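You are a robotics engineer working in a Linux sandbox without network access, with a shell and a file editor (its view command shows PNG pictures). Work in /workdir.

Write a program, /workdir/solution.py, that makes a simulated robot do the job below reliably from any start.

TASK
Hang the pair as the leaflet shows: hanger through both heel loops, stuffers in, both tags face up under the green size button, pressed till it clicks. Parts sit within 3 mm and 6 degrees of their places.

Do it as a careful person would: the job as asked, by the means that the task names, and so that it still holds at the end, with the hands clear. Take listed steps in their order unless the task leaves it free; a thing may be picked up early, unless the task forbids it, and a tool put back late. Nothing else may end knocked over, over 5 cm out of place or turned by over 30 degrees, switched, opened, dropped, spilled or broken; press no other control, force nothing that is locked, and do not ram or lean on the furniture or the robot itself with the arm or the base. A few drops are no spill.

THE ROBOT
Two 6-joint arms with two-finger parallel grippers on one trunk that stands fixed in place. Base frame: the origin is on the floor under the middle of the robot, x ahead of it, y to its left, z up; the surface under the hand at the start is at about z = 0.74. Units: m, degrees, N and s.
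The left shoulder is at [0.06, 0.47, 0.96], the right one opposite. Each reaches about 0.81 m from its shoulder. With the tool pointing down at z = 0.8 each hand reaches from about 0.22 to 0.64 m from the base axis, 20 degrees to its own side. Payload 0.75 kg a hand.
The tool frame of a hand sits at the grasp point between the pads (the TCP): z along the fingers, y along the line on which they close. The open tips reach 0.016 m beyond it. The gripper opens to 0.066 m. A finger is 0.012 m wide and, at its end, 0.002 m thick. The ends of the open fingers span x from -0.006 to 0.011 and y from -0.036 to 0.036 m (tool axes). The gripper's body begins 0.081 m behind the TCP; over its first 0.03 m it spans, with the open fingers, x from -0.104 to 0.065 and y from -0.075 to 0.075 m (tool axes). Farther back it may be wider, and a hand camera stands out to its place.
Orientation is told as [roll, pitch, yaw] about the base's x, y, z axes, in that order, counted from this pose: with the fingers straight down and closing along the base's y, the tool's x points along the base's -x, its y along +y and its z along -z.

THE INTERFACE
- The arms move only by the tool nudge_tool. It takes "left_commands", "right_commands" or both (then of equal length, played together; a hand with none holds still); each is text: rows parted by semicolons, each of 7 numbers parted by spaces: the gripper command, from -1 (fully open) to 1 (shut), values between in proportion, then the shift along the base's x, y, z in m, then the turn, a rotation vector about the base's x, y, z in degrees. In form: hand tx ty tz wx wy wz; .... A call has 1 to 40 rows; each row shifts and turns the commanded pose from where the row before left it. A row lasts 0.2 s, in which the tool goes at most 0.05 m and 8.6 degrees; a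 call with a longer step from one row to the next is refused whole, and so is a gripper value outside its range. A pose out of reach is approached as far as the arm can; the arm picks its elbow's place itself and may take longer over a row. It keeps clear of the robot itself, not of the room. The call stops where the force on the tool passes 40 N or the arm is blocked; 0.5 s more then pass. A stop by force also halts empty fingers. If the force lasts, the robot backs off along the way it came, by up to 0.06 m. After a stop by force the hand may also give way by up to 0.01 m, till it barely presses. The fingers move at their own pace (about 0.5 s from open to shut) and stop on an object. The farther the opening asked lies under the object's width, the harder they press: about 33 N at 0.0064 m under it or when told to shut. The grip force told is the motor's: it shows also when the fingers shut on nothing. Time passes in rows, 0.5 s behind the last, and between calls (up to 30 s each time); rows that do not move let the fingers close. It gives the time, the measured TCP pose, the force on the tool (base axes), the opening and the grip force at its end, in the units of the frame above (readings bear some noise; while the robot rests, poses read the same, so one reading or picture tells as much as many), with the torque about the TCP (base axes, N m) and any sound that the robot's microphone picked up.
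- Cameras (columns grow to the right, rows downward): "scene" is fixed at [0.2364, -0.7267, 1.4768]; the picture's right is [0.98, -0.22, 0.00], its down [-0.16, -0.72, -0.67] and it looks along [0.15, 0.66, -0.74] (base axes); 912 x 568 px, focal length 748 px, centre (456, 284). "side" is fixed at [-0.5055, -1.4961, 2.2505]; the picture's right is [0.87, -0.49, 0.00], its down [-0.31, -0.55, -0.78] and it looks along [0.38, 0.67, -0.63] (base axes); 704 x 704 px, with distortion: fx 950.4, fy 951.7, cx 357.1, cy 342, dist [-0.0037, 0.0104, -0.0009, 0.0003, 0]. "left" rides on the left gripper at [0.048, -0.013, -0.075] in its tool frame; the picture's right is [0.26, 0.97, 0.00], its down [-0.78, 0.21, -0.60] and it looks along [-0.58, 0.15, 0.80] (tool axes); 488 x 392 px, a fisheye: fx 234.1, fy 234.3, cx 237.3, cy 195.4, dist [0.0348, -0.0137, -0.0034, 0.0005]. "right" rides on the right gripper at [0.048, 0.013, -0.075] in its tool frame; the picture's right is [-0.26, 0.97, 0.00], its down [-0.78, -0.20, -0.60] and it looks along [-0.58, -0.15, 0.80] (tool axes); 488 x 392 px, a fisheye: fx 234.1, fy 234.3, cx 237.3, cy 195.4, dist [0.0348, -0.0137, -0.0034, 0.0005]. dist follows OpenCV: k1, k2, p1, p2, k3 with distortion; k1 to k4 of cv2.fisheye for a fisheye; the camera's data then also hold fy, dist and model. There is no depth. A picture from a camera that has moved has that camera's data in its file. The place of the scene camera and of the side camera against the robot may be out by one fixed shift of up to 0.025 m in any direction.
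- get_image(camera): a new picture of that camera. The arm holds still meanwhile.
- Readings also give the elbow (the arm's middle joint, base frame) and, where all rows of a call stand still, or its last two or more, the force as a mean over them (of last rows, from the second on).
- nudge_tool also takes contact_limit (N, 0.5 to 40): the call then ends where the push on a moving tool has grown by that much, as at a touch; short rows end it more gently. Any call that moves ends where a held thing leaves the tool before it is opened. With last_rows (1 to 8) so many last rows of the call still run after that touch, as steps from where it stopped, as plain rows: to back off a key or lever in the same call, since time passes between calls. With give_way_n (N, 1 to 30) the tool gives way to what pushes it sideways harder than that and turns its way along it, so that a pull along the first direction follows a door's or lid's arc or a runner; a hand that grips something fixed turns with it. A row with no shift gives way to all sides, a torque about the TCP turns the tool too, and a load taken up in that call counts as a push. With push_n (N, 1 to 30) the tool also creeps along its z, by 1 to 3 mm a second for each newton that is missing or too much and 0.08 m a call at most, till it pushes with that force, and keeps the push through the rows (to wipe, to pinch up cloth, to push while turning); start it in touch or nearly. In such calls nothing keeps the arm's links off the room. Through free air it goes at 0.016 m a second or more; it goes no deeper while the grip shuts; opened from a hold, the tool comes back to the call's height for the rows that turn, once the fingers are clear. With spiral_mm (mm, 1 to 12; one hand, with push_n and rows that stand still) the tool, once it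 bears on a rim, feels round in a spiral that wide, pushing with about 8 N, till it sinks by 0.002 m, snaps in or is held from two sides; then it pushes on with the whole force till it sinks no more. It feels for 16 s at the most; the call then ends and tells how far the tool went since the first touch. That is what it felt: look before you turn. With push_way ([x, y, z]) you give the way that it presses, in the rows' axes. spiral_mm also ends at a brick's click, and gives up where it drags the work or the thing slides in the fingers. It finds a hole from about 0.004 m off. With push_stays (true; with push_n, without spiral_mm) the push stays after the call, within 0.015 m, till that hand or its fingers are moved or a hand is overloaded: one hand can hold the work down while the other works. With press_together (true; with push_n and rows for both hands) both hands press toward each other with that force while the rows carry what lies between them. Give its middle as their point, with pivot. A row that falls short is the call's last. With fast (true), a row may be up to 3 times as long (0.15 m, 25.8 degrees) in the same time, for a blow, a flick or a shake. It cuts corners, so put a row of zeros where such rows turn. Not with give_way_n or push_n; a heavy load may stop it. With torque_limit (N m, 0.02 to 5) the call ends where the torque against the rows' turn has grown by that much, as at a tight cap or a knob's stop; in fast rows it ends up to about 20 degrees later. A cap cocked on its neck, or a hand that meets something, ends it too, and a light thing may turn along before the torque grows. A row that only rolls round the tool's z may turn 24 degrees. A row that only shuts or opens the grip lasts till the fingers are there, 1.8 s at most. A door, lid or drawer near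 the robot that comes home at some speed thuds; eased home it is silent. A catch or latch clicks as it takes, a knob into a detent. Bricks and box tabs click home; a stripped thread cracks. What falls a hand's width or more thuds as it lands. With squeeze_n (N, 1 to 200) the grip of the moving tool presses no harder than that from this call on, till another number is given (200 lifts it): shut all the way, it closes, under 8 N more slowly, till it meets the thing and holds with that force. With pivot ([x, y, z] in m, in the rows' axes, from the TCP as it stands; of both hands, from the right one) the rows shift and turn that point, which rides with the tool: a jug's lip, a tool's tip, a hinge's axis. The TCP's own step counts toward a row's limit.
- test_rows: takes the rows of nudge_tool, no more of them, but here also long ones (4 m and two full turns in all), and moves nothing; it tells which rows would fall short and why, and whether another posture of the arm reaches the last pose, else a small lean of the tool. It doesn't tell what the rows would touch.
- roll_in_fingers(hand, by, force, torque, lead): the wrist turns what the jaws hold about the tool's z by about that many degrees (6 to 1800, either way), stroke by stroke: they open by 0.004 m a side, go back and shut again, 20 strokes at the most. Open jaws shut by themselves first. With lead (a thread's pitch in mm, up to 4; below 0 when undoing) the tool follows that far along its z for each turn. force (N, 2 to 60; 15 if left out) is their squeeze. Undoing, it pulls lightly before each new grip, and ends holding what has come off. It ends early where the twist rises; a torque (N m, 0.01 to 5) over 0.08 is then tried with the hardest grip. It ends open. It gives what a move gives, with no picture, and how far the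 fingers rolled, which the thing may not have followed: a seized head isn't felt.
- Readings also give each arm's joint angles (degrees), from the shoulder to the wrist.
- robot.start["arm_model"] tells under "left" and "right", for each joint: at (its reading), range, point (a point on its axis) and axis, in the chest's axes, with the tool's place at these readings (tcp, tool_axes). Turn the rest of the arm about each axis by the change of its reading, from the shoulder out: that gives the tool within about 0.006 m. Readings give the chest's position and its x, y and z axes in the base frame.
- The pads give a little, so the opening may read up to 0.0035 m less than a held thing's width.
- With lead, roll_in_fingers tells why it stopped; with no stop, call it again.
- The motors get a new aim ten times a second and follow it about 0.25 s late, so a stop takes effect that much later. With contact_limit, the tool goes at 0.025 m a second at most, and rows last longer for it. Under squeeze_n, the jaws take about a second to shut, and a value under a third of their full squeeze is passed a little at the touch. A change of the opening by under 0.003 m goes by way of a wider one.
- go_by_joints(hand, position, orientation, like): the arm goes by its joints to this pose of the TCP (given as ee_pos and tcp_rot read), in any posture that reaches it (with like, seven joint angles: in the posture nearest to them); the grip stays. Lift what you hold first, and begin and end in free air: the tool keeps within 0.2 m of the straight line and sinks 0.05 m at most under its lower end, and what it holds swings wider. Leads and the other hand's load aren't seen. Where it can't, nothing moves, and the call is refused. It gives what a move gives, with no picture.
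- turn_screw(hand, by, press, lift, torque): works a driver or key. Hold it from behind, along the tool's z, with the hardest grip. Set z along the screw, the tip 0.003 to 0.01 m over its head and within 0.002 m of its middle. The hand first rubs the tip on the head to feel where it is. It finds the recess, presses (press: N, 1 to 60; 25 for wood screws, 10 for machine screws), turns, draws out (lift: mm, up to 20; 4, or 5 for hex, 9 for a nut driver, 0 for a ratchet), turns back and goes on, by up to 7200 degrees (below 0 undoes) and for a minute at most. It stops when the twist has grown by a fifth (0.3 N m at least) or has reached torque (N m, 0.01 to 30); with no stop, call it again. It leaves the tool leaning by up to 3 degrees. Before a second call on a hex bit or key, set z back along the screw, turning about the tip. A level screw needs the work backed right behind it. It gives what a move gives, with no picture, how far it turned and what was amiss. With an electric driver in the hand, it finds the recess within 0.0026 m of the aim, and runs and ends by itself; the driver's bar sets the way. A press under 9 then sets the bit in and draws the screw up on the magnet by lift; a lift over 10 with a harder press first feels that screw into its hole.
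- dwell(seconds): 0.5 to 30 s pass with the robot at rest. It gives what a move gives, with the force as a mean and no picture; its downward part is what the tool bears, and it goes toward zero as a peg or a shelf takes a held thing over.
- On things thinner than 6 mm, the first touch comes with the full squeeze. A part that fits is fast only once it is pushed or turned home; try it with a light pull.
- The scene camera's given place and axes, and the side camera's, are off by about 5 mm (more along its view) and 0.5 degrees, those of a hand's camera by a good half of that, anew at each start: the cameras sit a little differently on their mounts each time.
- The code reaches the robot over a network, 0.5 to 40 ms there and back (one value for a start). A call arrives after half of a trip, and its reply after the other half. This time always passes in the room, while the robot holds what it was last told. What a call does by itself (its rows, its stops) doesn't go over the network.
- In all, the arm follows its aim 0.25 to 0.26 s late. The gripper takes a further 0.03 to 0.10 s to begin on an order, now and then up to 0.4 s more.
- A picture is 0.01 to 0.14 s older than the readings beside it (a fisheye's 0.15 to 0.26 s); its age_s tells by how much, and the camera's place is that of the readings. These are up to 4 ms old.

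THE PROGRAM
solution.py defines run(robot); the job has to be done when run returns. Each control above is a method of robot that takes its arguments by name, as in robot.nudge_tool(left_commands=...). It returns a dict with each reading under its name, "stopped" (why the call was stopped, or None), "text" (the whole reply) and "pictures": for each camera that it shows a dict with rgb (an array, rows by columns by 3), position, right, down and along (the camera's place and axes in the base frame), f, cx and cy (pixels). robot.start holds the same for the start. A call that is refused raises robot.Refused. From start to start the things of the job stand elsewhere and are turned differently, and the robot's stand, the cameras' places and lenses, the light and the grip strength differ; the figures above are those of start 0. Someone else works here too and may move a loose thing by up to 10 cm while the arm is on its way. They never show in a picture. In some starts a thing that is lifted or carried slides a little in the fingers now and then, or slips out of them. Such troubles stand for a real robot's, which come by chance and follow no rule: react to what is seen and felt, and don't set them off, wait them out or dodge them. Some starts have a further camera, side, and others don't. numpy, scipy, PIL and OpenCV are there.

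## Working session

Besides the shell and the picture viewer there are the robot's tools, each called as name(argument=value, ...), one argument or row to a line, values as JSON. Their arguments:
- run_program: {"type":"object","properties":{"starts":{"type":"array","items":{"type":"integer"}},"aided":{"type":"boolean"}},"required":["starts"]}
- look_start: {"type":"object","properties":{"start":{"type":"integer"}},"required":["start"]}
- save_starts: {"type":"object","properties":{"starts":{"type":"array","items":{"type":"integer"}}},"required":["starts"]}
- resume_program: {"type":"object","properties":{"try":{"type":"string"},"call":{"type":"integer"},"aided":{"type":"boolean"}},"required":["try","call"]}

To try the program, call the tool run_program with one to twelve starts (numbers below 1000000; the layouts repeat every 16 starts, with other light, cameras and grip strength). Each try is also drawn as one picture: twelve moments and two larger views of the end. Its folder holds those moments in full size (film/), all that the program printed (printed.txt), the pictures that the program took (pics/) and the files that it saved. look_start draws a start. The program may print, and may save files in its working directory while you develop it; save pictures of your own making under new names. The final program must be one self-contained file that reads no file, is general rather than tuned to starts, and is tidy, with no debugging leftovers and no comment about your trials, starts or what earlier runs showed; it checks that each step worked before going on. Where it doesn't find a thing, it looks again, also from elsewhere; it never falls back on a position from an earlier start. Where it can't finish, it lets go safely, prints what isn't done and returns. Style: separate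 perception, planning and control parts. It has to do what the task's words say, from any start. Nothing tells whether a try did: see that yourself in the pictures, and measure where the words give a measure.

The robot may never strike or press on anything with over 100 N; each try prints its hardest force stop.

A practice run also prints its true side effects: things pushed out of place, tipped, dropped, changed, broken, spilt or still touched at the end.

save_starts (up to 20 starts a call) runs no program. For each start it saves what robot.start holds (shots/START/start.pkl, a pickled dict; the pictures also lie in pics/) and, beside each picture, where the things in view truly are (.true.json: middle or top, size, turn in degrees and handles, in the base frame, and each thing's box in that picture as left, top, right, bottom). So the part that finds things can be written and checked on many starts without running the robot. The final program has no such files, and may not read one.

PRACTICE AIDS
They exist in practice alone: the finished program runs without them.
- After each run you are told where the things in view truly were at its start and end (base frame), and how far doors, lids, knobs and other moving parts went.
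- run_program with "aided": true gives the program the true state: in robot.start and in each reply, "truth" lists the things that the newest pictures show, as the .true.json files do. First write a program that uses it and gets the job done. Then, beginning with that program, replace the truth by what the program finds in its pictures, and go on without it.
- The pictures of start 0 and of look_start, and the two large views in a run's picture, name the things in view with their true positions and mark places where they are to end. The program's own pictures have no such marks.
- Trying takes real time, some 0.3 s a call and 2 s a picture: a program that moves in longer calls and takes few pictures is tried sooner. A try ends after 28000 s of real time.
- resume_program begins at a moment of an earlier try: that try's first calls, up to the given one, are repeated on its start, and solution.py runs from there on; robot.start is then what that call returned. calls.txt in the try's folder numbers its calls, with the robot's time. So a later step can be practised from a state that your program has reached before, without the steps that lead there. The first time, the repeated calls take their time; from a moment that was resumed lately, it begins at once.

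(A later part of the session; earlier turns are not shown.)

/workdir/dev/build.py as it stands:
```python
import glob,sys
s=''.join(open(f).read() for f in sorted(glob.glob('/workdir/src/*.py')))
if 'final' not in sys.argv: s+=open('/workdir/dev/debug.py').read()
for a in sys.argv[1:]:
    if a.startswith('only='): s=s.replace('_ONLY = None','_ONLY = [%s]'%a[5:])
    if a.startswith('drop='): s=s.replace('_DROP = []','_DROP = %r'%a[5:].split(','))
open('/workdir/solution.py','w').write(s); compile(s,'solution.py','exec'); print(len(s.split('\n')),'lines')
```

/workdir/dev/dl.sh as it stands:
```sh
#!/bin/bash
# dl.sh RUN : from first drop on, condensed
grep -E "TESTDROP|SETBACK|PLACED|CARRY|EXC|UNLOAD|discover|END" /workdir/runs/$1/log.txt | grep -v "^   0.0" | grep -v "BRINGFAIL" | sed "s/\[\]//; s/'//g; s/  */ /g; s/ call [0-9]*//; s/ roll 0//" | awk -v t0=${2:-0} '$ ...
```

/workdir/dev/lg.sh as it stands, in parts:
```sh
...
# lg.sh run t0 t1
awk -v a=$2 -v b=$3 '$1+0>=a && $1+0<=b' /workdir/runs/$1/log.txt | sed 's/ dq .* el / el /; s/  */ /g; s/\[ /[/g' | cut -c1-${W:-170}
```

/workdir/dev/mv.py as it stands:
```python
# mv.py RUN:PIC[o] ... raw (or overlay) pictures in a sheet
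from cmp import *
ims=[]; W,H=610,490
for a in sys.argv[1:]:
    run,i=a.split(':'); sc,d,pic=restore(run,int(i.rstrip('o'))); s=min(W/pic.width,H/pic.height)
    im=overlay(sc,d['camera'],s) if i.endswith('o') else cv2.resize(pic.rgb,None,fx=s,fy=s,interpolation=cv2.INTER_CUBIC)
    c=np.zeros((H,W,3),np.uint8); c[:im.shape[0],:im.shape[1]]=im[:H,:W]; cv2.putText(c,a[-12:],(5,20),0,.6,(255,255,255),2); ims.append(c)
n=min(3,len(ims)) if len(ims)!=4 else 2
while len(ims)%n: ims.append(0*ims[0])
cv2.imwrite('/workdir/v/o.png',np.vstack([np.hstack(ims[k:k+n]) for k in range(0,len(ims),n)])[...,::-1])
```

```bash
cd /workdir && N=400 W=130 dev/dl.sh 032_start50 949 | head -50; grep -E "stopped|GOSTOP" runs/032_start50/log.txt | cut -c1-200 | head; grep -iE "force" runs/032_start53/log.txt | cut -c1-200 | head -3;  grep -iE "GOSTOP|TEXT" runs/032_start53/log.txt | cut -c1-200 | head -5
```

```text
 949.9 PLACED right shoe 0.6 mm 0.2 0.2 deg [-0.06 0.4 0.01]
 949.9 CARRY stuffer right final tip [ 0. 0. 52.] lean 40c cost 7.3 from [ 426. -307. 740.] 130 to [598. -56. 763.] -179
 974.8 TEXT TESTDROP row 14 of 21 at [0.5893, -0.0817, 0.9205] 
 978.5 SETBACK stuffer : the stuffer has slipped
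 978.5 UNLOAD stuffer
 983.6 discover stuffer [right, scene, side] False [592. -69. 740.] 177 tilt 0
1002.7 discover stuffer [scene, side] False [592. -69. 740.] 177 tilt 0
1002.7 discover stuffer [scene, side] False [592. -69. 740.] 177 tilt 0
1024.6 discover stuffer [right] False [592. -69. 740.] 177 tilt 0
1033.9 discover stuffer [right] False [592. -69. 740.] 177 tilt 0
1042.6 discover stuffer [right] True [476. -59. 820.] 43 tilt 58
1042.6 CARRY stuffer right aside tip [ 0. 0. 52.] lean 20b cost 2.5 from [476. -59. 820.] 43 to [ 485. -215. 740.] 0
1058.7 discover stuffer [scene, side, right] False [476. -60. 820.] 43 tilt 58
1058.7 SETBACK stuffer : the stuffer has moved
1085.2 discover stuffer [scene, side] False [476. -60. 820.] 43 tilt 58
1099.2 discover stuffer [right] False [476. -60. 820.] 43 tilt 58
1107.3 discover stuffer [right] False [476. -60. 820.] 43 tilt 58
1114.2 discover stuffer [right] True [ 482. -113. 813.] -9 tilt 26
1114.2 CARRY stuffer right final tip [ 0. 0. 52.] lean 40c cost 7.1 from [ 482. -113. 813.] -9 to [598. -56. 764.] 1
1128.0 discover stuffer [scene, side, right] False [ 482. -114. 813.] -9 tilt 26
1128.0 SETBACK stuffer : the stuffer has moved
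1145.8 discover stuffer [scene, side] False [ 482. -114. 813.] -9 tilt 26
1160.8 discover stuffer [right] False [ 482. -114. 813.] -9 tilt 26
1167.6 discover stuffer [right] False [ 482. -114. 813.] -9 tilt 26
1175.5 discover stuffer [right] False [ 482. -114. 813.] -9 tilt 26
1187.3 discover stuffer [right] True [458. -86. 830.] 67 tilt 81
1187.3 CARRY stuffer right aside tip [ 0. 0. 52.] lean 55c cost 7.4 from [458. -86. 830.] 67 to [ 485. -215. 740.] 180
1199.8 discover stuffer [scene, side, right] True [337. 19. 755.] 0 tilt 90
1199.8 SETBACK stuffer : the stuffer has moved
1211.9 CARRY stuffer left aside tip [ 0. 0. 52.] lean 15c cost 8.6 from [429. 46. 740.] 125 to [410. 30. 740.] 90
1244.5 PLACED stuffer 0.5 mm 0.2 0.2 deg [ 0.11 -0.4 -0.08]
1244.5 CARRY stuffer right final tip [ 0. 0. 52.] lean 40c cost 7.8 from [410. 30. 740.] 90 to [597. -56. 763.] 1
1312.8 PLACED stuffer 0.9 mm 0.2 2.3 deg [-0.31 0.54 -0.4 ]
1312.8 CARRY stuffer right aside tip [ 0. 0. 52.] lean 45b cost 4.5 from [327. 24. 756.] 1 to [ 410. -215. 740.] 90
1322.9 ENDS stuffer True
1322.9 SETBACK stuffer : the stuffer lies the other way round
1325.4 CARRY stuffer left aside tip [ 0. 0. 52.] lean 45b cost 4.4 from [325. -40. 754.] -179 to [535. 310. 740.] 23
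1351.5 SETBACK stuffer : the stuffer has moved
1354.0 CARRY stuffer left aside tip [ 0. 0. 52.] lean 41b roll -8 cost 6.0 from [305. -10. 756.] 177 to [535. 310. 740.] 23
1359.1 discover stuffer [left, scene, side] False [305. -9. 756.] 177 tilt 93
1359.1 SETBACK stuffer : the hands camera does not make out the stuffer
1380.9 discover stuffer [scene, side] False [305. -9. 756.] 177 tilt 93
1397.2 discover stuffer [left] False [305. -9. 756.] 177 tilt 93
1416.0 discover stuffer [right] False [305. -9. 756.] 177 tilt 93
1426.5 discover stuffer [right] False [305. -9. 756.] 177 tilt 93
1440.0 discover stuffer [left] False [305. -9. 756.] 177 tilt 93
1450.1 discover stuffer [right] False [305. -9. 756.] 177 tilt 93
1465.5 discover stuffer [left] True [427. 561. 755.] 90 tilt 90
1465.5 CARRY stuffer left aside tip [ 0. 0. 52.] lean 55c cost 6.9 from [427. 561. 755.] 90 to [460. 485. 740.] 22
1475.7 ENDS stuffer False
  46.8   BRINGFAIL the left arm was stopped: TESTDROP row 8 of 23 at [0.5213, 0.1221, 0.8693]
 175.4    TEXT stopped in row 3 (left hand): the force on the tool passed its limit at 40 N (the readings are from after the stop); the commanded pose is now the measured one []
 176.2   BRINGFAIL the left arm was stopped: stopped in row 3 (left hand): the force on the tool passed its limit at 40 N (the readings are from after the stop); the commanded pose is now the measured
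 205.1    TEXT stopped in row 4 (left hand): the force on the tool passed its limit at 40 N (the readings are from after the stop); the commanded pose is now the measured one []
 205.8   BRINGFAIL the left arm was stopped: stopped in row 4 (left hand): the force on the tool passed its limit at 40 N (the readings are from after the stop); the commanded pose is now the measured
 214.1    TEXT stopped in row 3 (left hand): the force on the tool passed its limit at 40 N (the readings are from after the stop); the commanded pose is now the measured one []
 214.8   BRINGFAIL the left arm was stopped: stopped in row 3 (left hand): the force on the tool passed its limit at 40 N (the readings are from after the stop); the commanded pose is now the measured
 422.1   BRINGFAIL the right arm was stopped: TESTDROP row 25 of 34 at [0.593, -0.0577, 0.9166]
 483.0   BRINGFAIL the right arm was stopped: TESTDROP row 9 of 14 at [0.5803, -0.0431, 0.8828]
 692.3    TEXT stopped in row 10 (right hand): the held thing left the tool; the commanded pose is now the measured one []
  94.7    TEXT stopped in row 6 (right hand): the force on the tool passed its limit at 40 N (the readings are from after the stop); the commanded pose is now the measured one []
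  95.5   BRINGFAIL the right arm was stopped: stopped in row 6 (right hand): the force on the tool passed its limit at 40 N (the readings are from after the stop); the commanded pose is now the measur
  94.7    TEXT stopped in row 6 (right hand): the force on the tool passed its limit at 40 N (the readings are from after the stop); the commanded pose is now the measured one []
 129.2    TEXT TESTDROP row 33 of 40 at [0.3444, -0.2778, 0.9732] []
```

```bash
cd /workdir && awk '$1>=1199 && $1<=1200 || $1>=1322 && $1<=1323 || $1>=1042 && $1<=1043 || $1>=1465 && $1<=1476 || $1>=1002 && $1<=1025' runs/032_start50/log.txt | grep "pic " | cut -c1-40 | tr '\n' ';'; echo; awk '$1>=80 && $1<=100' runs/032_start53/log.txt | grep -v steered | sed 's/ dq .* el / el /; s/  */ /g' | cut -c1-150
```

```text
1002.7   pic 205 call 564 scene 0.2s res;1002.7   pic 206 call 565 side 0.3s res:;1002.7   pic 207 call 566 scene 0.5s res;1002.7   pic 208 call 567 side 0.4s res:;1002.7   pic 209 call 568 scene 0.3s res;1002.7   pic 210 call 569 scene 0.3s res;1002.7   pic 211 call 570 side 0.3s res:;1024.6   pic 212 call 573 right 0.2s jig;1042.6   pic 214 call 577 right 0.1s rig;1199.8   pic 239 call 626 right 0.3s han;1199.8   pic 240 call 627 scene 0.2s res;1199.8   pic 241 call 628 side 0.3s res:;1322.9   pic 269 call 705 right 0.3s jig;1465.5   pic 294 call 765 left 0.1s res:;1475.7   pic 295 call 768 left 0.1s res:;
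 82.2 mv r n39 594.6mm err [0.3 1.5 3.7] [ 0.5 -0.3 0. ] el 34 F [15.2, 12.5, 0.8]
 82.2 pic 14 call 43 right 0.2s han:0.57/80/1 jig:0.37/104/1 res:0.49/97/1 bar:-0.17/12/0! kra:0.59/108/1 *rig:0.49/260/1
 85.2 mv r n8 47.4mm err [1.5 0.3 1.5] [ 0.2 -0.4 0.1] el 39 F [17.4, 14.1, -0.1]
 86.6 mv r n1 2.0mm err [1. 0.1 1.3] [ 0.2 -0.3 0.1] el 39 F [13.4, 10.4, -1.2]
 86.6 pic 15 call 46 right 0.3s jig:0.43/63/2 res:0.22/65/1! bar:0.44/39/0 kra:0.55/99/1 *rig:0.43/260/1
 89.3 mv r n6 31.5mm err [-0.7 0.6 0.6] [-0. 0.1 0.2] el 38 F [0.2, -0.3, -2.5]
 90.6 mv r n1 0.8mm err [-0.3 0.1 -1.2] [ 0. -0.1 -0.2] el 39 F [20.1, 16.4, -3.6]
 90.6 pic 16 call 49 right 0.3s jig:-0.19/9/0! res:0.13/37/2! bar:0.31/30/1 *rig:0.38/260/1
 92.2 shut 25 gap 57.1 25.1
 92.2 pic 17 call 51 right 0.6s *rig:0.33/260/9 jig:-0.24/5/0! res:0.19/39/3! bar:0.32/36/1
 92.2 in hand [ 0.49 -0.56 -0.1 ] [ 1.2 0.67 -0.49] gap 57.1
 94.7 TEXT stopped in row 6 (right hand): the force on the tool passed its limit at 40 N (the readings are from after the stop); the commanded pose is
 95.5 mv r n3 25.0mm err [-1.4 -1.8 -7.6] [-0.6 0.6 -0. ] el 39 F [-19.4, -16.4, 0.5]
 95.5 BRINGFAIL the right arm was stopped: stopped in row 6 (right hand): the force on the tool passed its limit at 40 N (the readings are from after 
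 96.4 shut 25 gap 57.1 24.9
 96.4 pic 18 call 55 right 0.5s *rig:0.32/260/2 jig:0.32/25/1 res:0.14/53/1! bar:0.46/57/0 kra:0.61/43/1
 96.4 in hand [ 0.52 -0.74 0.11] [ 1.25 0.48 -0.66] gap 57.1
 99.4 mv r n3 25.0mm err [ -1.6 -1.6 -13.5] [-0.6 0.6 0.1] el 39 F [10.8, 8.3, -1.5]
 99.4 pic 19 call 58 right 0.5s *rig:0.35/260/1 jig:0.41/49/0 res:0.25/63/2! bar:0.47/60/1 kra:0.56/89/0
 99.4 in hand [ 0.53 -0.84 0.15] [ 1.25 0.34 -0.7 ] gap 57.1
```

```bash
cd /workdir/dev && python mv.py 032_start50:212 032_start50:214o 032_start50:239o 032_start50:269o 032_start50:295o 032_start50:210
```

```text
(no output)
```

View /workdir/v/o.png

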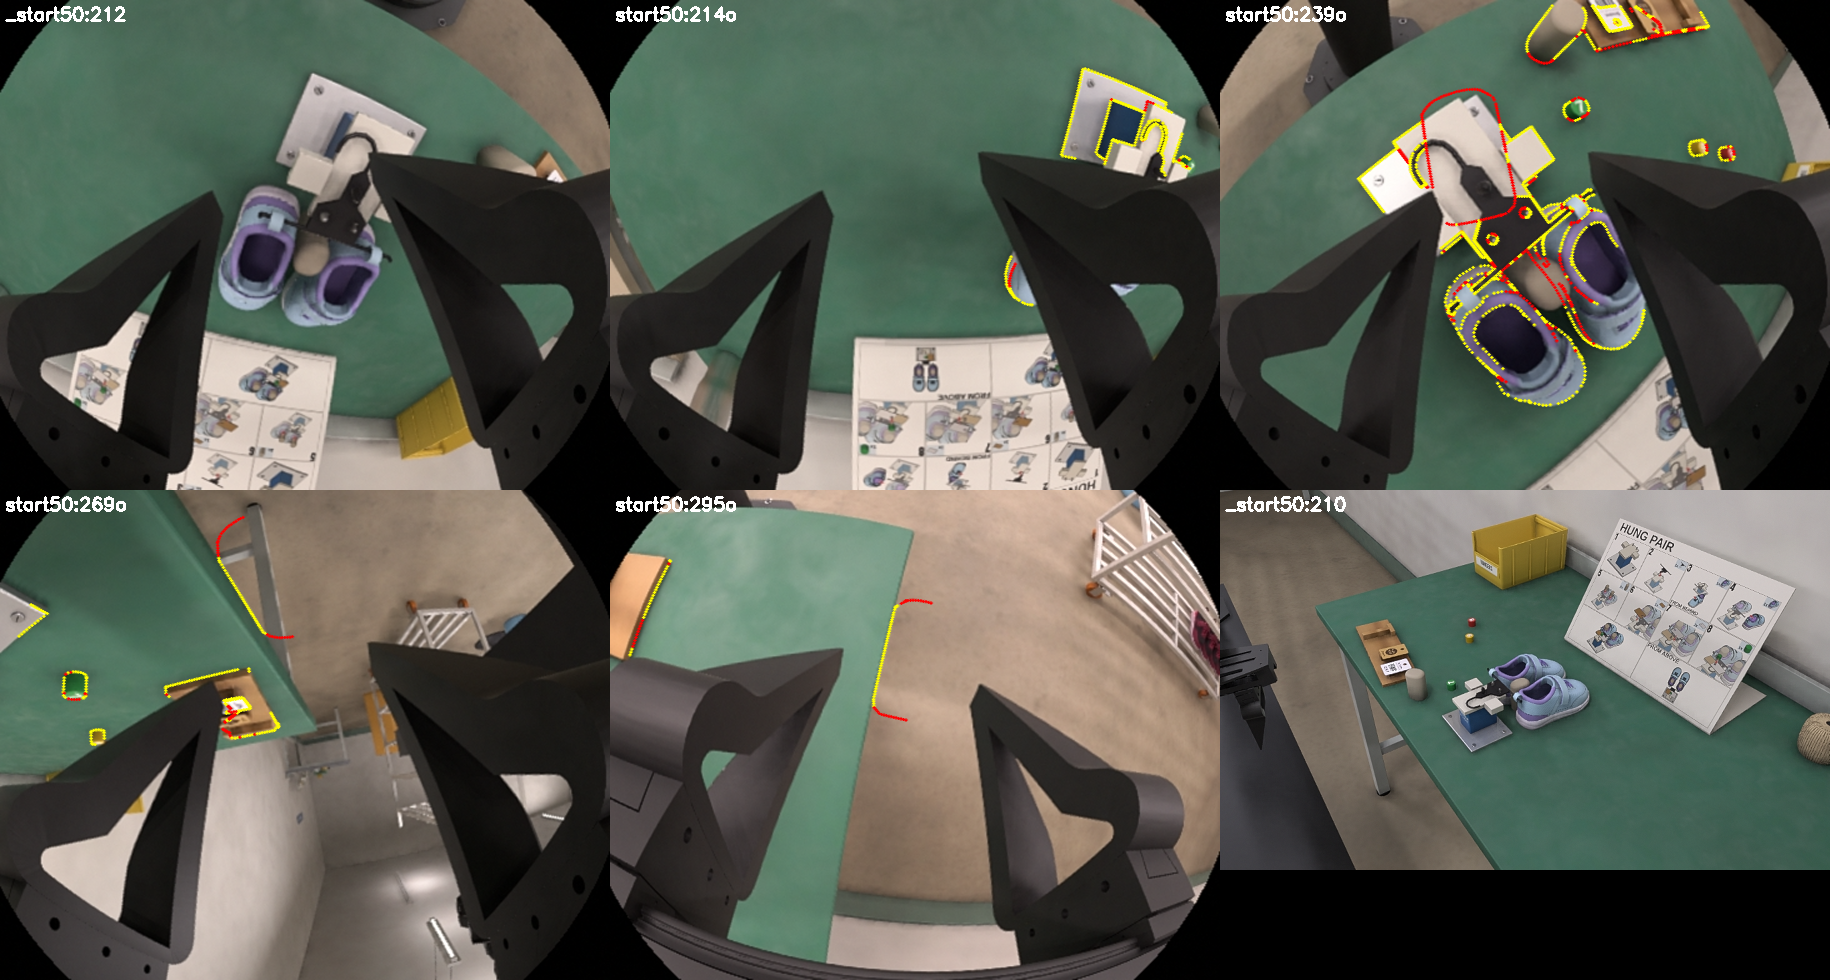

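```bash
cd /workdir && awk '$1>=401 && $1<=463 || $1>=492 && $1<=520' runs/032_start52/log.txt | grep -E "pic |CARRY|discover" | sed 's/  */ /g' | cut -c1-150 | head -24; cat /tmp/mc_push.txt /tmp/mc_drop.txt | grep -v " ok "
```

```text
 401.2 pic 89 call 217 right 0.2s han:0.54/152/2 jig:0.45/41/1 lef:0.44/260/2 stu:0.63/101/2 *rig:0.48/260/3
 401.2 pic 90 call 218 scene 0.3s res:0.54/182/1 lef:0.58/228/1 jig:0.69/250/1 rig:0.54/125/2 han:0.66/160/0 stu:0.43/54/1 kra:0.47/78/0 bar:0.62/97/0
 401.2 CARRY stuffer right final tip [ 0. 0. 52.] lean 10b roll 0 cost 0.7 from [261. -27. 740.] -19 to [ 448. -105. 763.] 1 call 218
 413.4 pic 91 call 221 right 0.2s res:0.35/181/2 jig:0.52/148/1 bar:0.64/212/1 kra:0.60/182/0 *stu:0.21/92/8!
 413.4 pic 92 call 222 scene 0.2s res:0.56/182/1 lef:0.32/27/0 jig:0.41/39/0 stu:0.42/54/1 kra:0.48/78/0 bar:0.61/97/0 stu:-0.17/11/0! gre:0.48/23/0
 415.9 pic 93 call 224 right 0.2s res:0.43/190/2 jig:0.53/107/1 bar:0.69/228/1 kra:0.62/188/0 *stu:0.15/107/22!!
 415.9 pic 94 call 225 scene 0.2s res:0.55/183/1 lef:0.16/18/0! jig:0.17/21/0! stu:0.43/54/1 kra:0.49/78/0 bar:0.61/97/0 stu:-0.16/13/0! gre:0.52/23/0
 415.9 pic 95 call 226 right 0.1s res:0.44/189/6 jig:0.51/106/5 bar:0.66/228/6 kra:0.61/188/3
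 415.9 pic 96 call 227 scene 0.2s res:0.56/183/1 lef:0.16/18/0! jig:0.20/18/0! kra:0.49/78/0 bar:0.61/97/0 stu:0.57/14/0 gre:0.51/24/0
 415.9 pic 97 call 228 side 0.3s res:0.32/48/0 rig:0.49/260/2 lef:0.57/230/2 jig:0.61/260/1 han:0.64/164/0 stu:0.35/68/0 bar:0.57/98/0 kra:0.48/67/0 g
 415.9 discover stuffer ['right', 'scene', 'side'] True [249. -18. 749.] -3 tilt 21
 421.6 pic 98 call 230 scene 0.2s res:0.55/183/1 lef:0.56/87/1 jig:0.64/89/0 stu:0.48/60/0 kra:0.48/78/0 bar:0.61/97/0 gre:0.51/24/0
 421.6 CARRY stuffer right final tip [ 0. 0. 52.] lean 15c roll 0 cost 0.8 from [249. -18. 749.] -3 to [ 448. -105. 763.] 1 call 230
 432.8 pic 99 call 233 right 0.3s res:0.55/78/2 jig:0.69/99/0 han:0.45/28/0 lef:0.49/260/2 rig:0.40/31/0 bar:0.67/112/2 kra:0.57/174/2 *stu:0.18/111/7
 432.8 pic 100 call 234 scene 0.3s res:0.55/184/1 lef:0.61/120/1 jig:0.69/164/1 han:0.71/30/0 stu:0.43/59/0 kra:0.47/78/0 bar:0.59/97/0 stu:0.46/16/0 
 435.3 pic 101 call 236 right 0.2s res:0.64/118/1 jig:0.68/92/0 han:0.40/39/0 lef:0.50/260/0 rig:0.41/35/1 bar:0.69/106/2 kra:0.56/178/2 *stu:0.13/126
 435.3 pic 102 call 237 scene 0.3s res:0.53/184/1 lef:0.61/108/0 jig:0.67/135/0 stu:0.43/59/0 kra:0.47/78/0 bar:0.58/98/0 stu:0.49/20/0 gre:0.52/24/0
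 435.3 pic 103 call 238 right 0.1s res:0.62/118/2 jig:0.67/91/0 han:0.42/38/0 lef:0.49/260/1 rig:0.47/39/0 bar:0.69/105/1 kra:0.56/177/1
 435.3 pic 104 call 239 scene 0.2s res:0.55/184/1 lef:0.61/109/0 jig:0.65/139/0 kra:0.47/77/0 bar:0.58/98/0 stu:0.48/20/0 gre:0.53/24/0
 435.3 pic 105 call 240 side 0.3s res:0.28/52/0 rig:0.47/260/2 lef:0.58/231/1 jig:0.64/260/1 han:0.64/164/0 stu:0.36/68/0 bar:0.55/82/0 gre:0.44/37/0 
 435.3 discover stuffer ['right', 'scene', 'side'] True [263. -30. 740.] 104 tilt 0
 441.8 pic 106 call 242 scene 0.2s res:0.56/184/1 lef:0.63/139/0 jig:0.70/197/1 rig:-0.24/5/0! han:0.70/68/1 stu:0.49/57/0 kra:0.47/78/0 bar:0.59/98/0
 441.8 CARRY stuffer right final tip [ 0. 0. 52.] lean 15c roll 0 cost 0.8 from [ 422. -299. 740.] 17 to [ 448. -105. 763.] 1 call 242
 450.1 pic 107 call 245 right 0.2s rig:0.52/260/0 jig:0.54/84/1 han:0.61/54/1 lef:0.64/86/1 *stu:0.57/115/0
```

```bash
cd /workdir && python dev/build.py final && wc -l solution.py src/*.py && grep -v " ok " /tmp/mc_push.txt /tmp/mc_drop.txt | head; wc -l /tmp/mc_push.txt /tmp/mc_drop.txt; ps aux | grep mc.py | head
```

```text
2836 lines
  2835 solution.py
   136 src/00_head.py
    90 src/10_arm.py
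   132 src/20_mesh.py
   197 src/25_parts.py
   336 src/30_camera.py
   202 src/40_belief.py
   167 src/45_detect.py
   321 src/50_eyes.py
   627 src/60_plan.py
   187 src/70_control.py
   440 src/80_job.py
  5670 total
  4 /tmp/mc_push.txt
  4 /tmp/mc_drop.txt
  8 total
agent    13825  0.0  0.0   4320  2664 ?        S    03:56   0:00 grep mc.py
```

```bash
cd /workdir && cat src/80_job.py
```

```text
# ======================================================================================
# Control: the job
# ======================================================================================

@dataclass
class Handling:
    """How a kind of part is handled; in newtons, millimetres and degrees."""
    squeeze: float
    spot: tuple             # the spot of the part whose place counts
    size: float             # turns count as they show this far from the spot
    drop: float = 0.0       # the height over its place at which it is let go
    slack: float = 1.0      # how much higher or lower will do
    tolerance: float = 1.0  # how exactly it is led in
    accuracy: float = 1.2   # how exactly it is held before it is let go
    limit: float = 2.4      # how exactly it has to lie then
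    lean: float = 0.0       # how far it is tipped back on its way in, so that a toe does not drag


HANDLING = {HANGER: Handling(25, (0, 0, 0), 30, slack=2),
            BUTTON: Handling(25, (0, 0, 0), 20),
            STUFFER: Handling(12, (0, 0, 15), 30, drop=3.4, slack=1.5, tolerance=1.5, accuracy=0.9),
            **dict.fromkeys(SHOES, Handling(25, (40, 0, 55), 50, drop=1, tolerance=1.5, accuracy=1.1, limit=1.8,
                                            lean=3)),
            **dict.fromkeys(TAGS, Handling(12, (0, 0, 0), 25, drop=0.5, slack=5))}


class Job:
    """Works through the leaflet, looking after every move."""

    MOST_TRIES, MOST_CORRECTIONS = 16, 3
    WIDER_LIMIT, ASKED_LIMIT, WIDEST_LIMIT = 2.5, 3, 7

    def __init__(self, robot):
        self.robot, self.scene = robot, Scene(robot.start)
        self.arms = {hand: Arm(robot, self.scene, hand) for hand in HANDS}
        self.fixed_cameras = [name for name in self.scene.cameras if name not in HANDS]
        self.steps = leaflet_steps()
        self.planner = Planner(self.scene, self.steps)
        self.grasp = self.origin = self.hand_origin = None
        self.has_dropped = False

    # ---- looking ----

    def look(self, camera, *watched):
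        picture = Picture(self.robot.get_image(camera=camera)["pictures"][camera])
        return self.scene.take_in(camera, picture, watched)

    def audit(self, camera, *watched, trusted=False):
        """Takes a picture.  A loose thing that seems gone from its place, or a watched one that shows
        badly and is not trusted, is checked with the fixed cameras, and looked for anew unless they
        show it there."""
        sightings = self.look(camera, *watched)
        doubted = [thing for thing, sighting in sightings.items() if self.planner.is_loose(thing)
                   and (sighting.refuted or thing in watched and not (trusted or sighting.good or sighting.hidden))]
        others = [other for other in self.fixed_cameras if other != camera]
        for other in others:
            second = self.look(other) if doubted else {}
            doubted = [thing for thing in doubted if thing not in second or not second[thing].good]
        self.discover(doubted, others + [camera])
        return sightings

    def missing(self):
        """The things that are not found, but for those that lie on such a one."""
        return [thing for thing in self.scene.things
                if not thing.found and (thing.parent is None or thing.parent.found)]

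    def discover(self, things, cameras):
        for thing in things:
            if self.scene.discover(thing, cameras) and thing.kind in SHOES:
                for camera in cameras:
                    self.weigh_side(camera, thing)

    def weigh_side(self, camera, shoe):
        if not any(step.thing for step in self.steps if step.kind in SHOES):
            self.scene.weigh_side(camera, shoe)

    def survey(self):
        """Finds the things on a rough map of the table, which aligns the cameras for a true one."""
        cameras = self.fixed_cameras + list(HANDS)
        for camera in cameras:
            self.scene.take_in(camera, Picture(self.robot.start["pictures"][camera]))
        self.scene.map_table(cameras)
        self.discover(self.missing(), cameras)
        self.scene.table = TableMap()
        self.scene.map_table(cameras)
        for arm in self.arms.values():
            arm.hold_still()
        self.look_round()
        self.scene.map_table(self.fixed_cameras)

    def look_round(self):
        """Clears the fixed cameras' view and looks in their pictures for what is missing."""
        for arm in self.arms.values():
            self.park(arm)
        for camera in self.fixed_cameras:
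            self.look(camera)
        self.discover(self.missing(), self.fixed_cameras)

    def inspect(self):
        """Looks whether a part that fell has struck others, and finds those anew."""
        self.has_dropped = False
        self.look_round()
        parts = [thing for thing in self.scene.things if thing.found and thing.kind in GRASPS]
        looks = [self.look(camera, *parts) for camera in self.fixed_cameras]
        self.discover([part for part in parts if any(sightings[part].refuted for sightings in looks)
                       and not any(sightings[part].good for sightings in looks)], self.fixed_cameras)

    def look_over(self, spot):
        """Brings a hand's camera over a spot of the table, if one gets there, and looks for what is
        missing.  Returns that camera or None."""
        for hand in HANDS if spot[1] > 0 else HANDS[::-1]:
            arm = self.arms[hand]
            pose = lookout_pose(arm.tool, spot)
            if pose is not None and spot[0] > DECK_EDGE and free_path(self.scene, arm.tool, pose) is not None:
                self.give_way_to(arm)
                arm.travel(pose)
                self.audit(hand)
                self.discover(self.missing(), [hand])
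                self.scene.map_table([hand])
                return hand
        return None

    def search(self, thing):
        """Looks for a thing from ever more places, first where it was last seen."""
        last = thing.middle[:2]
        spots = [np.array([x, y]) for x in (0.3, 0.55) for y in (0.0, -0.3, 0.3, -0.55, 0.55)]
        thing.sought = True
        self.look_round()
        for spot in [last] + sorted(spots, key=lambda spot: np.linalg.norm(spot - last)):
            if not thing.found:
                self.look_over(spot)

    def find_missing(self, step):
        """Seeks what a step needs, and once whatever else is missing, as it may be in the way."""
        for thing in self.missing():
            needed = any(part.kind in (JIG, step.kind) for part in [thing] + self.scene.riders(thing))
            if not thing.found and (needed or not thing.sought):
                self.search(thing)

    # ---- moving ----

    def is_parked(self, arm):
        return arm.distance_to(parking_pose(arm.tool)) < 0.04

    def park(self, arm):
        if not self.is_parked(arm):
            arm.travel(parking_pose(arm.tool))

    def give_way_to(self, arm):
        for other in self.arms.values():
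            if other is not arm:
                self.park(other)

    def steer(self, arm, aim, tolerance, check, focus=ON_FINGERTIPS):
        """Moves and looks in turns until the tool is at the pose that aim() gives."""
        for patience in (1, 1.15, 1.3, 1.6, 2, 2.5):
            is_free = arm.reach(aim(), 0.8 * patience * tolerance, focus)
            check()
            if arm.distance_to(aim(), focus) < patience * tolerance:
                return
            if not is_free:
                break
        raise Setback("the %s hand does not get to its place" % arm.hand)

    # ---- picking ----

    def pick(self, arm, thing, grasp):
        kind, planned = thing.kind, {other: other.pose for other in self.scene.things if other.found}
        seen = []

        def aim(height):
            return lambda: raised(thing.pose @ grasp.pose, height)

        def check():
            seen.append(self.audit(arm.hand, thing, trusted=any(seen))[thing].good)
            for other, pose in planned.items():
                distance, turn, tilt = Goal(None, pose).miss(other)
                if not other.found or distance > 0.02 or max(turn, tilt) > 15 * DEG:
                    raise Surprise("the %s has moved" % other.name)

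        above = apply(thing.pose, kind.hull)[:, 2].max() - apply(thing.pose @ grasp.pose, FINGERTIP)[2]
        arm.grip = 1 - 2 * grasp.opening / FULL_GAP
        arm.travel(aim(above + 0.04)())
        thing.loosen(0.2 * thing.leeway() * (thing.parent is None))
        check()
        if not any(seen):
            arm.reach(aim(above + 0.02)(), 3 * MM)
            check()
        if not any(seen):
            self.find_fallen(arm, thing, thing.jolted())
            raise Setback("the hand's camera does not make out the %s" % thing.name)
        if kind in SHOES:
            self.weigh_side(arm.hand, thing)
            if thing.kind is not kind:
                raise Surprise("this is the other shoe")
        elif thing.may_be_reversed and (kind is BUTTON or kind is STUFFER and thing.has_toppled):
            if self.scene.weigh_ends(arm.hand, thing):
                raise Surprise("the %s lies the other way round" % thing.name)
        self.steer(arm, aim(min(above, 0.022) + 8 * MM), 1.8 * MM, check)
        self.steer(arm, aim(0), 1.2 * MM, check)
        if grasp.on_surface:
            arm.push_down(6)
        arm.shut(HANDLING[kind].squeeze)
        arm.held_gap = arm.tool.gap
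        if abs(arm.tool.gap - grasp.width + 1.5 * MM) > 2.6 * MM + 0.08 * grasp.width:
            arm.open_to(grasp.opening)
            raise Setback("the grip on the %s is amiss" % thing.name)
        self.grasp, self.origin, self.hand_origin = grasp, Goal(thing.parent, thing.local), arm.tool.pose
        thing.attach(arm.tool)
        thing.loosen(0.1 * thing.leeway())
        self.check_load(arm, thing)

    def check_load(self, arm, thing):
        """Measures how the part now sits in the fingers."""
        thing.loosen(0.003 * thing.leeway())
        if not arm.has_lost_its_load():
            sighting = self.look(arm.hand, thing)[thing]
            if sighting.good:
                return
            arm.shut(HANDLING[thing.kind].squeeze)
        if arm.has_lost_its_load() or not self.scene.refind_load(arm.tool, sighting.fit.merit) and sighting.refuted:
            raise Slip("the %s has slipped" % thing.name)

    # ---- placing ----

    def aim_on_the_way(self, thing, goal, shift):
        """Where the tool must be for a held part to be at a shift of a goal's approach."""
        return goal.off(shift) @ frame((0, 0, 0), rot_y(-HANDLING[thing.kind].lean * DEG)) @ inverse(thing.local)

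    def bring(self, arm, thing, goal, check):
        """Leads a held part in by its approach and down to its place."""
        handling = HANDLING[thing.kind]
        focus = Focus(apply(thing.local, np.array(handling.spot) * MM), handling.size * MM)
        tolerance, accuracy = np.array((handling.tolerance, handling.accuracy) if goal.base else (2, 2)) * MM
        leg = goal.leg_of(thing)
        if leg is None:
            arm.rise(0.025)
            check()
            arm.travel(self.aim_on_the_way(thing, goal, goal.approach[0]))
            check()
            slide, turn, tilt = Goal(arm.tool, inverse(self.grasp.pose)).miss(thing)
            has_slid = slide > 4 * MM or max(turn, tilt) > 5 * DEG
            if has_slid and np.isinf(self.planner.placing_cost(thing, goal.track())).any():
                raise Slip("the %s sits too crooked in the fingers" % thing.name)
        for shift in goal.approach[leg or 1:]:
            self.steer(arm, lambda: self.aim_on_the_way(thing, goal, shift), tolerance, check, focus)
        arm.reach(goal.off(handling.drop * MM * UP) @ inverse(thing.local), 0.7 * accuracy, focus, tries=4, learn=False)
        check()

    def back_out(self, arm, thing, goal):
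        """Leads a part that is on its way in back along that way."""
        for shift in goal.approach[goal.leg_of(thing) or 0:0:-1]:
            arm.reach(shifted(arm.tool.pose, (goal.off(shift) - thing.pose)[:3, 3]), 2 * MM, tries=3)

    def put(self, arm, thing, goal):
        """Brings a part to its place, anew until it sits well."""
        handling, hanger = HANDLING[thing.kind], self.scene.one(HANGER)
        presses = thing.kind is BUTTON and goal.base

        def check():
            if goal.base and thing is not hanger:
                self.scene.jostle(hanger if thing.kind in SHOES else goal.base)
            self.check_load(arm, thing)

        for allowed in ((handling.accuracy if goal.base else 3) + np.array([0, 0.2, 0.5, 0.8, 1.2])) * MM:
            try:
                self.bring(arm, thing, goal, check)
                offset = goal.offset(thing) - handling.drop * MM * UP
                if presses:
                    self.press(arm, thing, offset)
                elif np.linalg.norm(offset[:2]) < allowed and abs(offset[2]) < allowed + handling.slack * MM:
                    return
            except Slip:
                raise
            except Setback:
                arm.shut(handling.squeeze)
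                check()
            if presses and self.scene.latched:
                return self.square_up(arm, hanger)
        raise Setback("the %s does not go home" % thing.name)

    def press(self, arm, thing, offset):
        """Presses the button, if it sits on the stud, ever harder until it has clicked."""
        for force in range(8, 33, 6) if offset[2] < 10 * MM or self.scene.latched else ():
            arm.push_down(force)
            if self.scene.latched:
                break
        arm.push_down(0)
        self.check_load(arm, thing)

    def square_up(self, arm, hanger):
        """Turns the hanger, by the button on its stud, to the middle of its play on the pins."""
        for _ in range(6):
            self.scene.jostle(hanger)
            self.look(arm.hand, hanger)
            turn = yaw_of(inverse(self.scene.one(JIG).pose) @ hanger.pose)
            if abs(turn) < DEG:
                break
            turn_back = hanger.pose @ flat(0, 0, 0, -turn) @ inverse(hanger.pose)
            arm.reach(turn_back @ arm.tool.pose, 0, tries=1, learn=False)

    def let_go(self, arm, thing, goal, opening):
        arm.open_to(opening)
        thing.settle(goal.base, goal.local)
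        arm.rise(apply(thing.pose, thing.kind.hull)[:, 2].max() - apply(arm.tool.pose, FINGERTIP)[2] + 0.02)
        sighting = self.look(arm.hand, thing)[thing]
        if not sighting.good and not sighting.hidden:
            self.find_fallen(arm, thing, thing.jolted())

    def carry_out(self, carry, step):
        arm, thing, goal = self.arms[carry.tool.hand], carry.thing, carry.goal
        self.give_way_to(arm)
        self.pick(arm, thing, carry.grasp)
        step.thing = None
        for other in self.steps:
            if other.kind is thing.kind and goal.base is None:
                self.back_out(arm, thing, other.planned_goal(self.scene))
        if thing.kind is BUTTON:
            self.scene.latched = False
        self.put(arm, thing, goal)
        self.let_go(arm, thing, goal, carry.grasp.opening)

    # ---- setbacks ----

    def find_fallen(self, arm, thing, leads):
        """Looks for a part that has not stayed where it was, first at these leads."""
        self.scene.lose(thing)
        thing.leads += leads
        cameras = [arm.hand] + self.fixed_cameras
        for camera in cameras:
            self.look(camera)
        self.discover([thing], cameras)

    def give_up_load(self, arm, thing, places):
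        """Opens a hand that holds its part badly or not at all, and looks where that has gone."""
        leads = [(place.base, place.local) for place in places if np.linalg.norm(place.offset(thing)[:2]) < 0.04]
        arm.open_to(min(FULL_GAP, arm.tool.gap + 0.012))
        self.scene.lose(thing)
        self.has_dropped = True
        arm.rise(0.05)
        arm.open_to(0.05)
        self.find_fallen(arm, thing, leads)

    def unload(self, arm, thing, step):
        """Sets down what a hand still holds: where it is, if that is its place or where it came
        from; else on a free place; else with the hand back where it took hold."""
        arm.shut(HANDLING[thing.kind].squeeze)
        places = [step.goal(self.scene)] * (thing.kind is step.kind) + [self.origin]
        if arm.has_lost_its_load():
            return self.give_up_load(arm, thing, places)
        fast = thing.kind is BUTTON and self.scene.latched
        goal = next((place for place in places if fast or place.miss(thing)[0] < 5 * MM), None)
        if goal is None:
            self.back_out(arm, thing, places[0])
            goal = self.planner.resting_place(thing)
            if goal is None:
                arm.rise(0.025)
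                arm.travel(raised(self.hand_origin, 0.04))
                arm.reach(raised(self.hand_origin, 3 * MM), 2 * MM, tries=2, learn=False)
                return self.give_up_load(arm, thing, places)
            self.bring(arm, thing, goal, lambda: self.look(arm.hand, thing))
        self.let_go(arm, thing, goal, min(FULL_GAP, arm.tool.gap + 0.012))

    def recover(self, step):
        """Gets the hands empty and clear."""
        for arm in self.arms.values():
            for tries_left in (4, 3, 2, 1):
                try:
                    load = self.scene.load_of(arm.tool)
                    if load and tries_left > 1:
                        self.unload(arm, load, step)
                    elif load:
                        self.give_up_load(arm, load, [step.goal(self.scene)])
                    if not self.is_parked(arm):
                        arm.rise(0.04)
                    break
                except Setback:
                    arm.hold_still()

    # ---- the steps ----

    def is_done(self, step):
        """The limit widens once a step has been corrected or later ones are under way."""
        if step.corrections == self.MOST_CORRECTIONS:
            return step.is_within(self.scene, self.WIDEST_LIMIT)
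        if step.corrections or any(later.tries for later in self.steps[self.steps.index(step) + 1:]):
            return step.is_within(self.scene, self.WIDER_LIMIT)
        return step.is_within(self.scene, HANDLING[step.kind].limit)

    def next_step(self):
        self.planner.take_stock()
        return next((step for step in self.steps if not self.is_done(step)), None)

    def advance(self, step):
        """Makes one carry toward a step."""
        if self.has_dropped:
            self.inspect()
        self.audit("scene")
        self.find_missing(step)
        if step is not self.next_step():
            return
        things = [thing for thing in self.planner.candidates(step) if thing.found]
        carry = self.planner.next_carry(step, things) if things and self.scene.one(JIG).found else None
        if carry is None:
            step.tries += self.MOST_TRIES // 4
            for thing in things:
                self.look_over(thing.middle[:2])
                self.look_over(step.goal(self.scene).pose[:2, 3])
            raise Setback("no hand can bring the %s" % step.kind.name)
        try:
            self.carry_out(carry, step)
        except Setback as setback:
            self.planner.failures += [] if isinstance(setback, Surprise) else [carry]
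            raise

    def work(self):
        """Always turns to the first step that is not done, until none is left or one will not go."""
        while True:
            step = self.next_step()
            if step is None or step.tries >= self.MOST_TRIES:
                return
            is_correction = step.is_within(self.scene, self.WIDEST_LIMIT)
            try:
                self.advance(step)
            except Setback:
                self.recover(step)
            step.tries, step.corrections = step.tries + 1, step.corrections + is_correction

    def do(self):
        for stage in (self.survey, self.work, self.look_round):
            try:
                stage()
            except Setback:
                self.recover(self.steps[0])
        undone = [step.kind.name for step in self.steps if not step.is_within(self.scene, self.ASKED_LIMIT)]
        print("Not done: " + ", ".join(undone) if undone else "The pair is hung.")


def run(robot):
    Job(robot).do()
```

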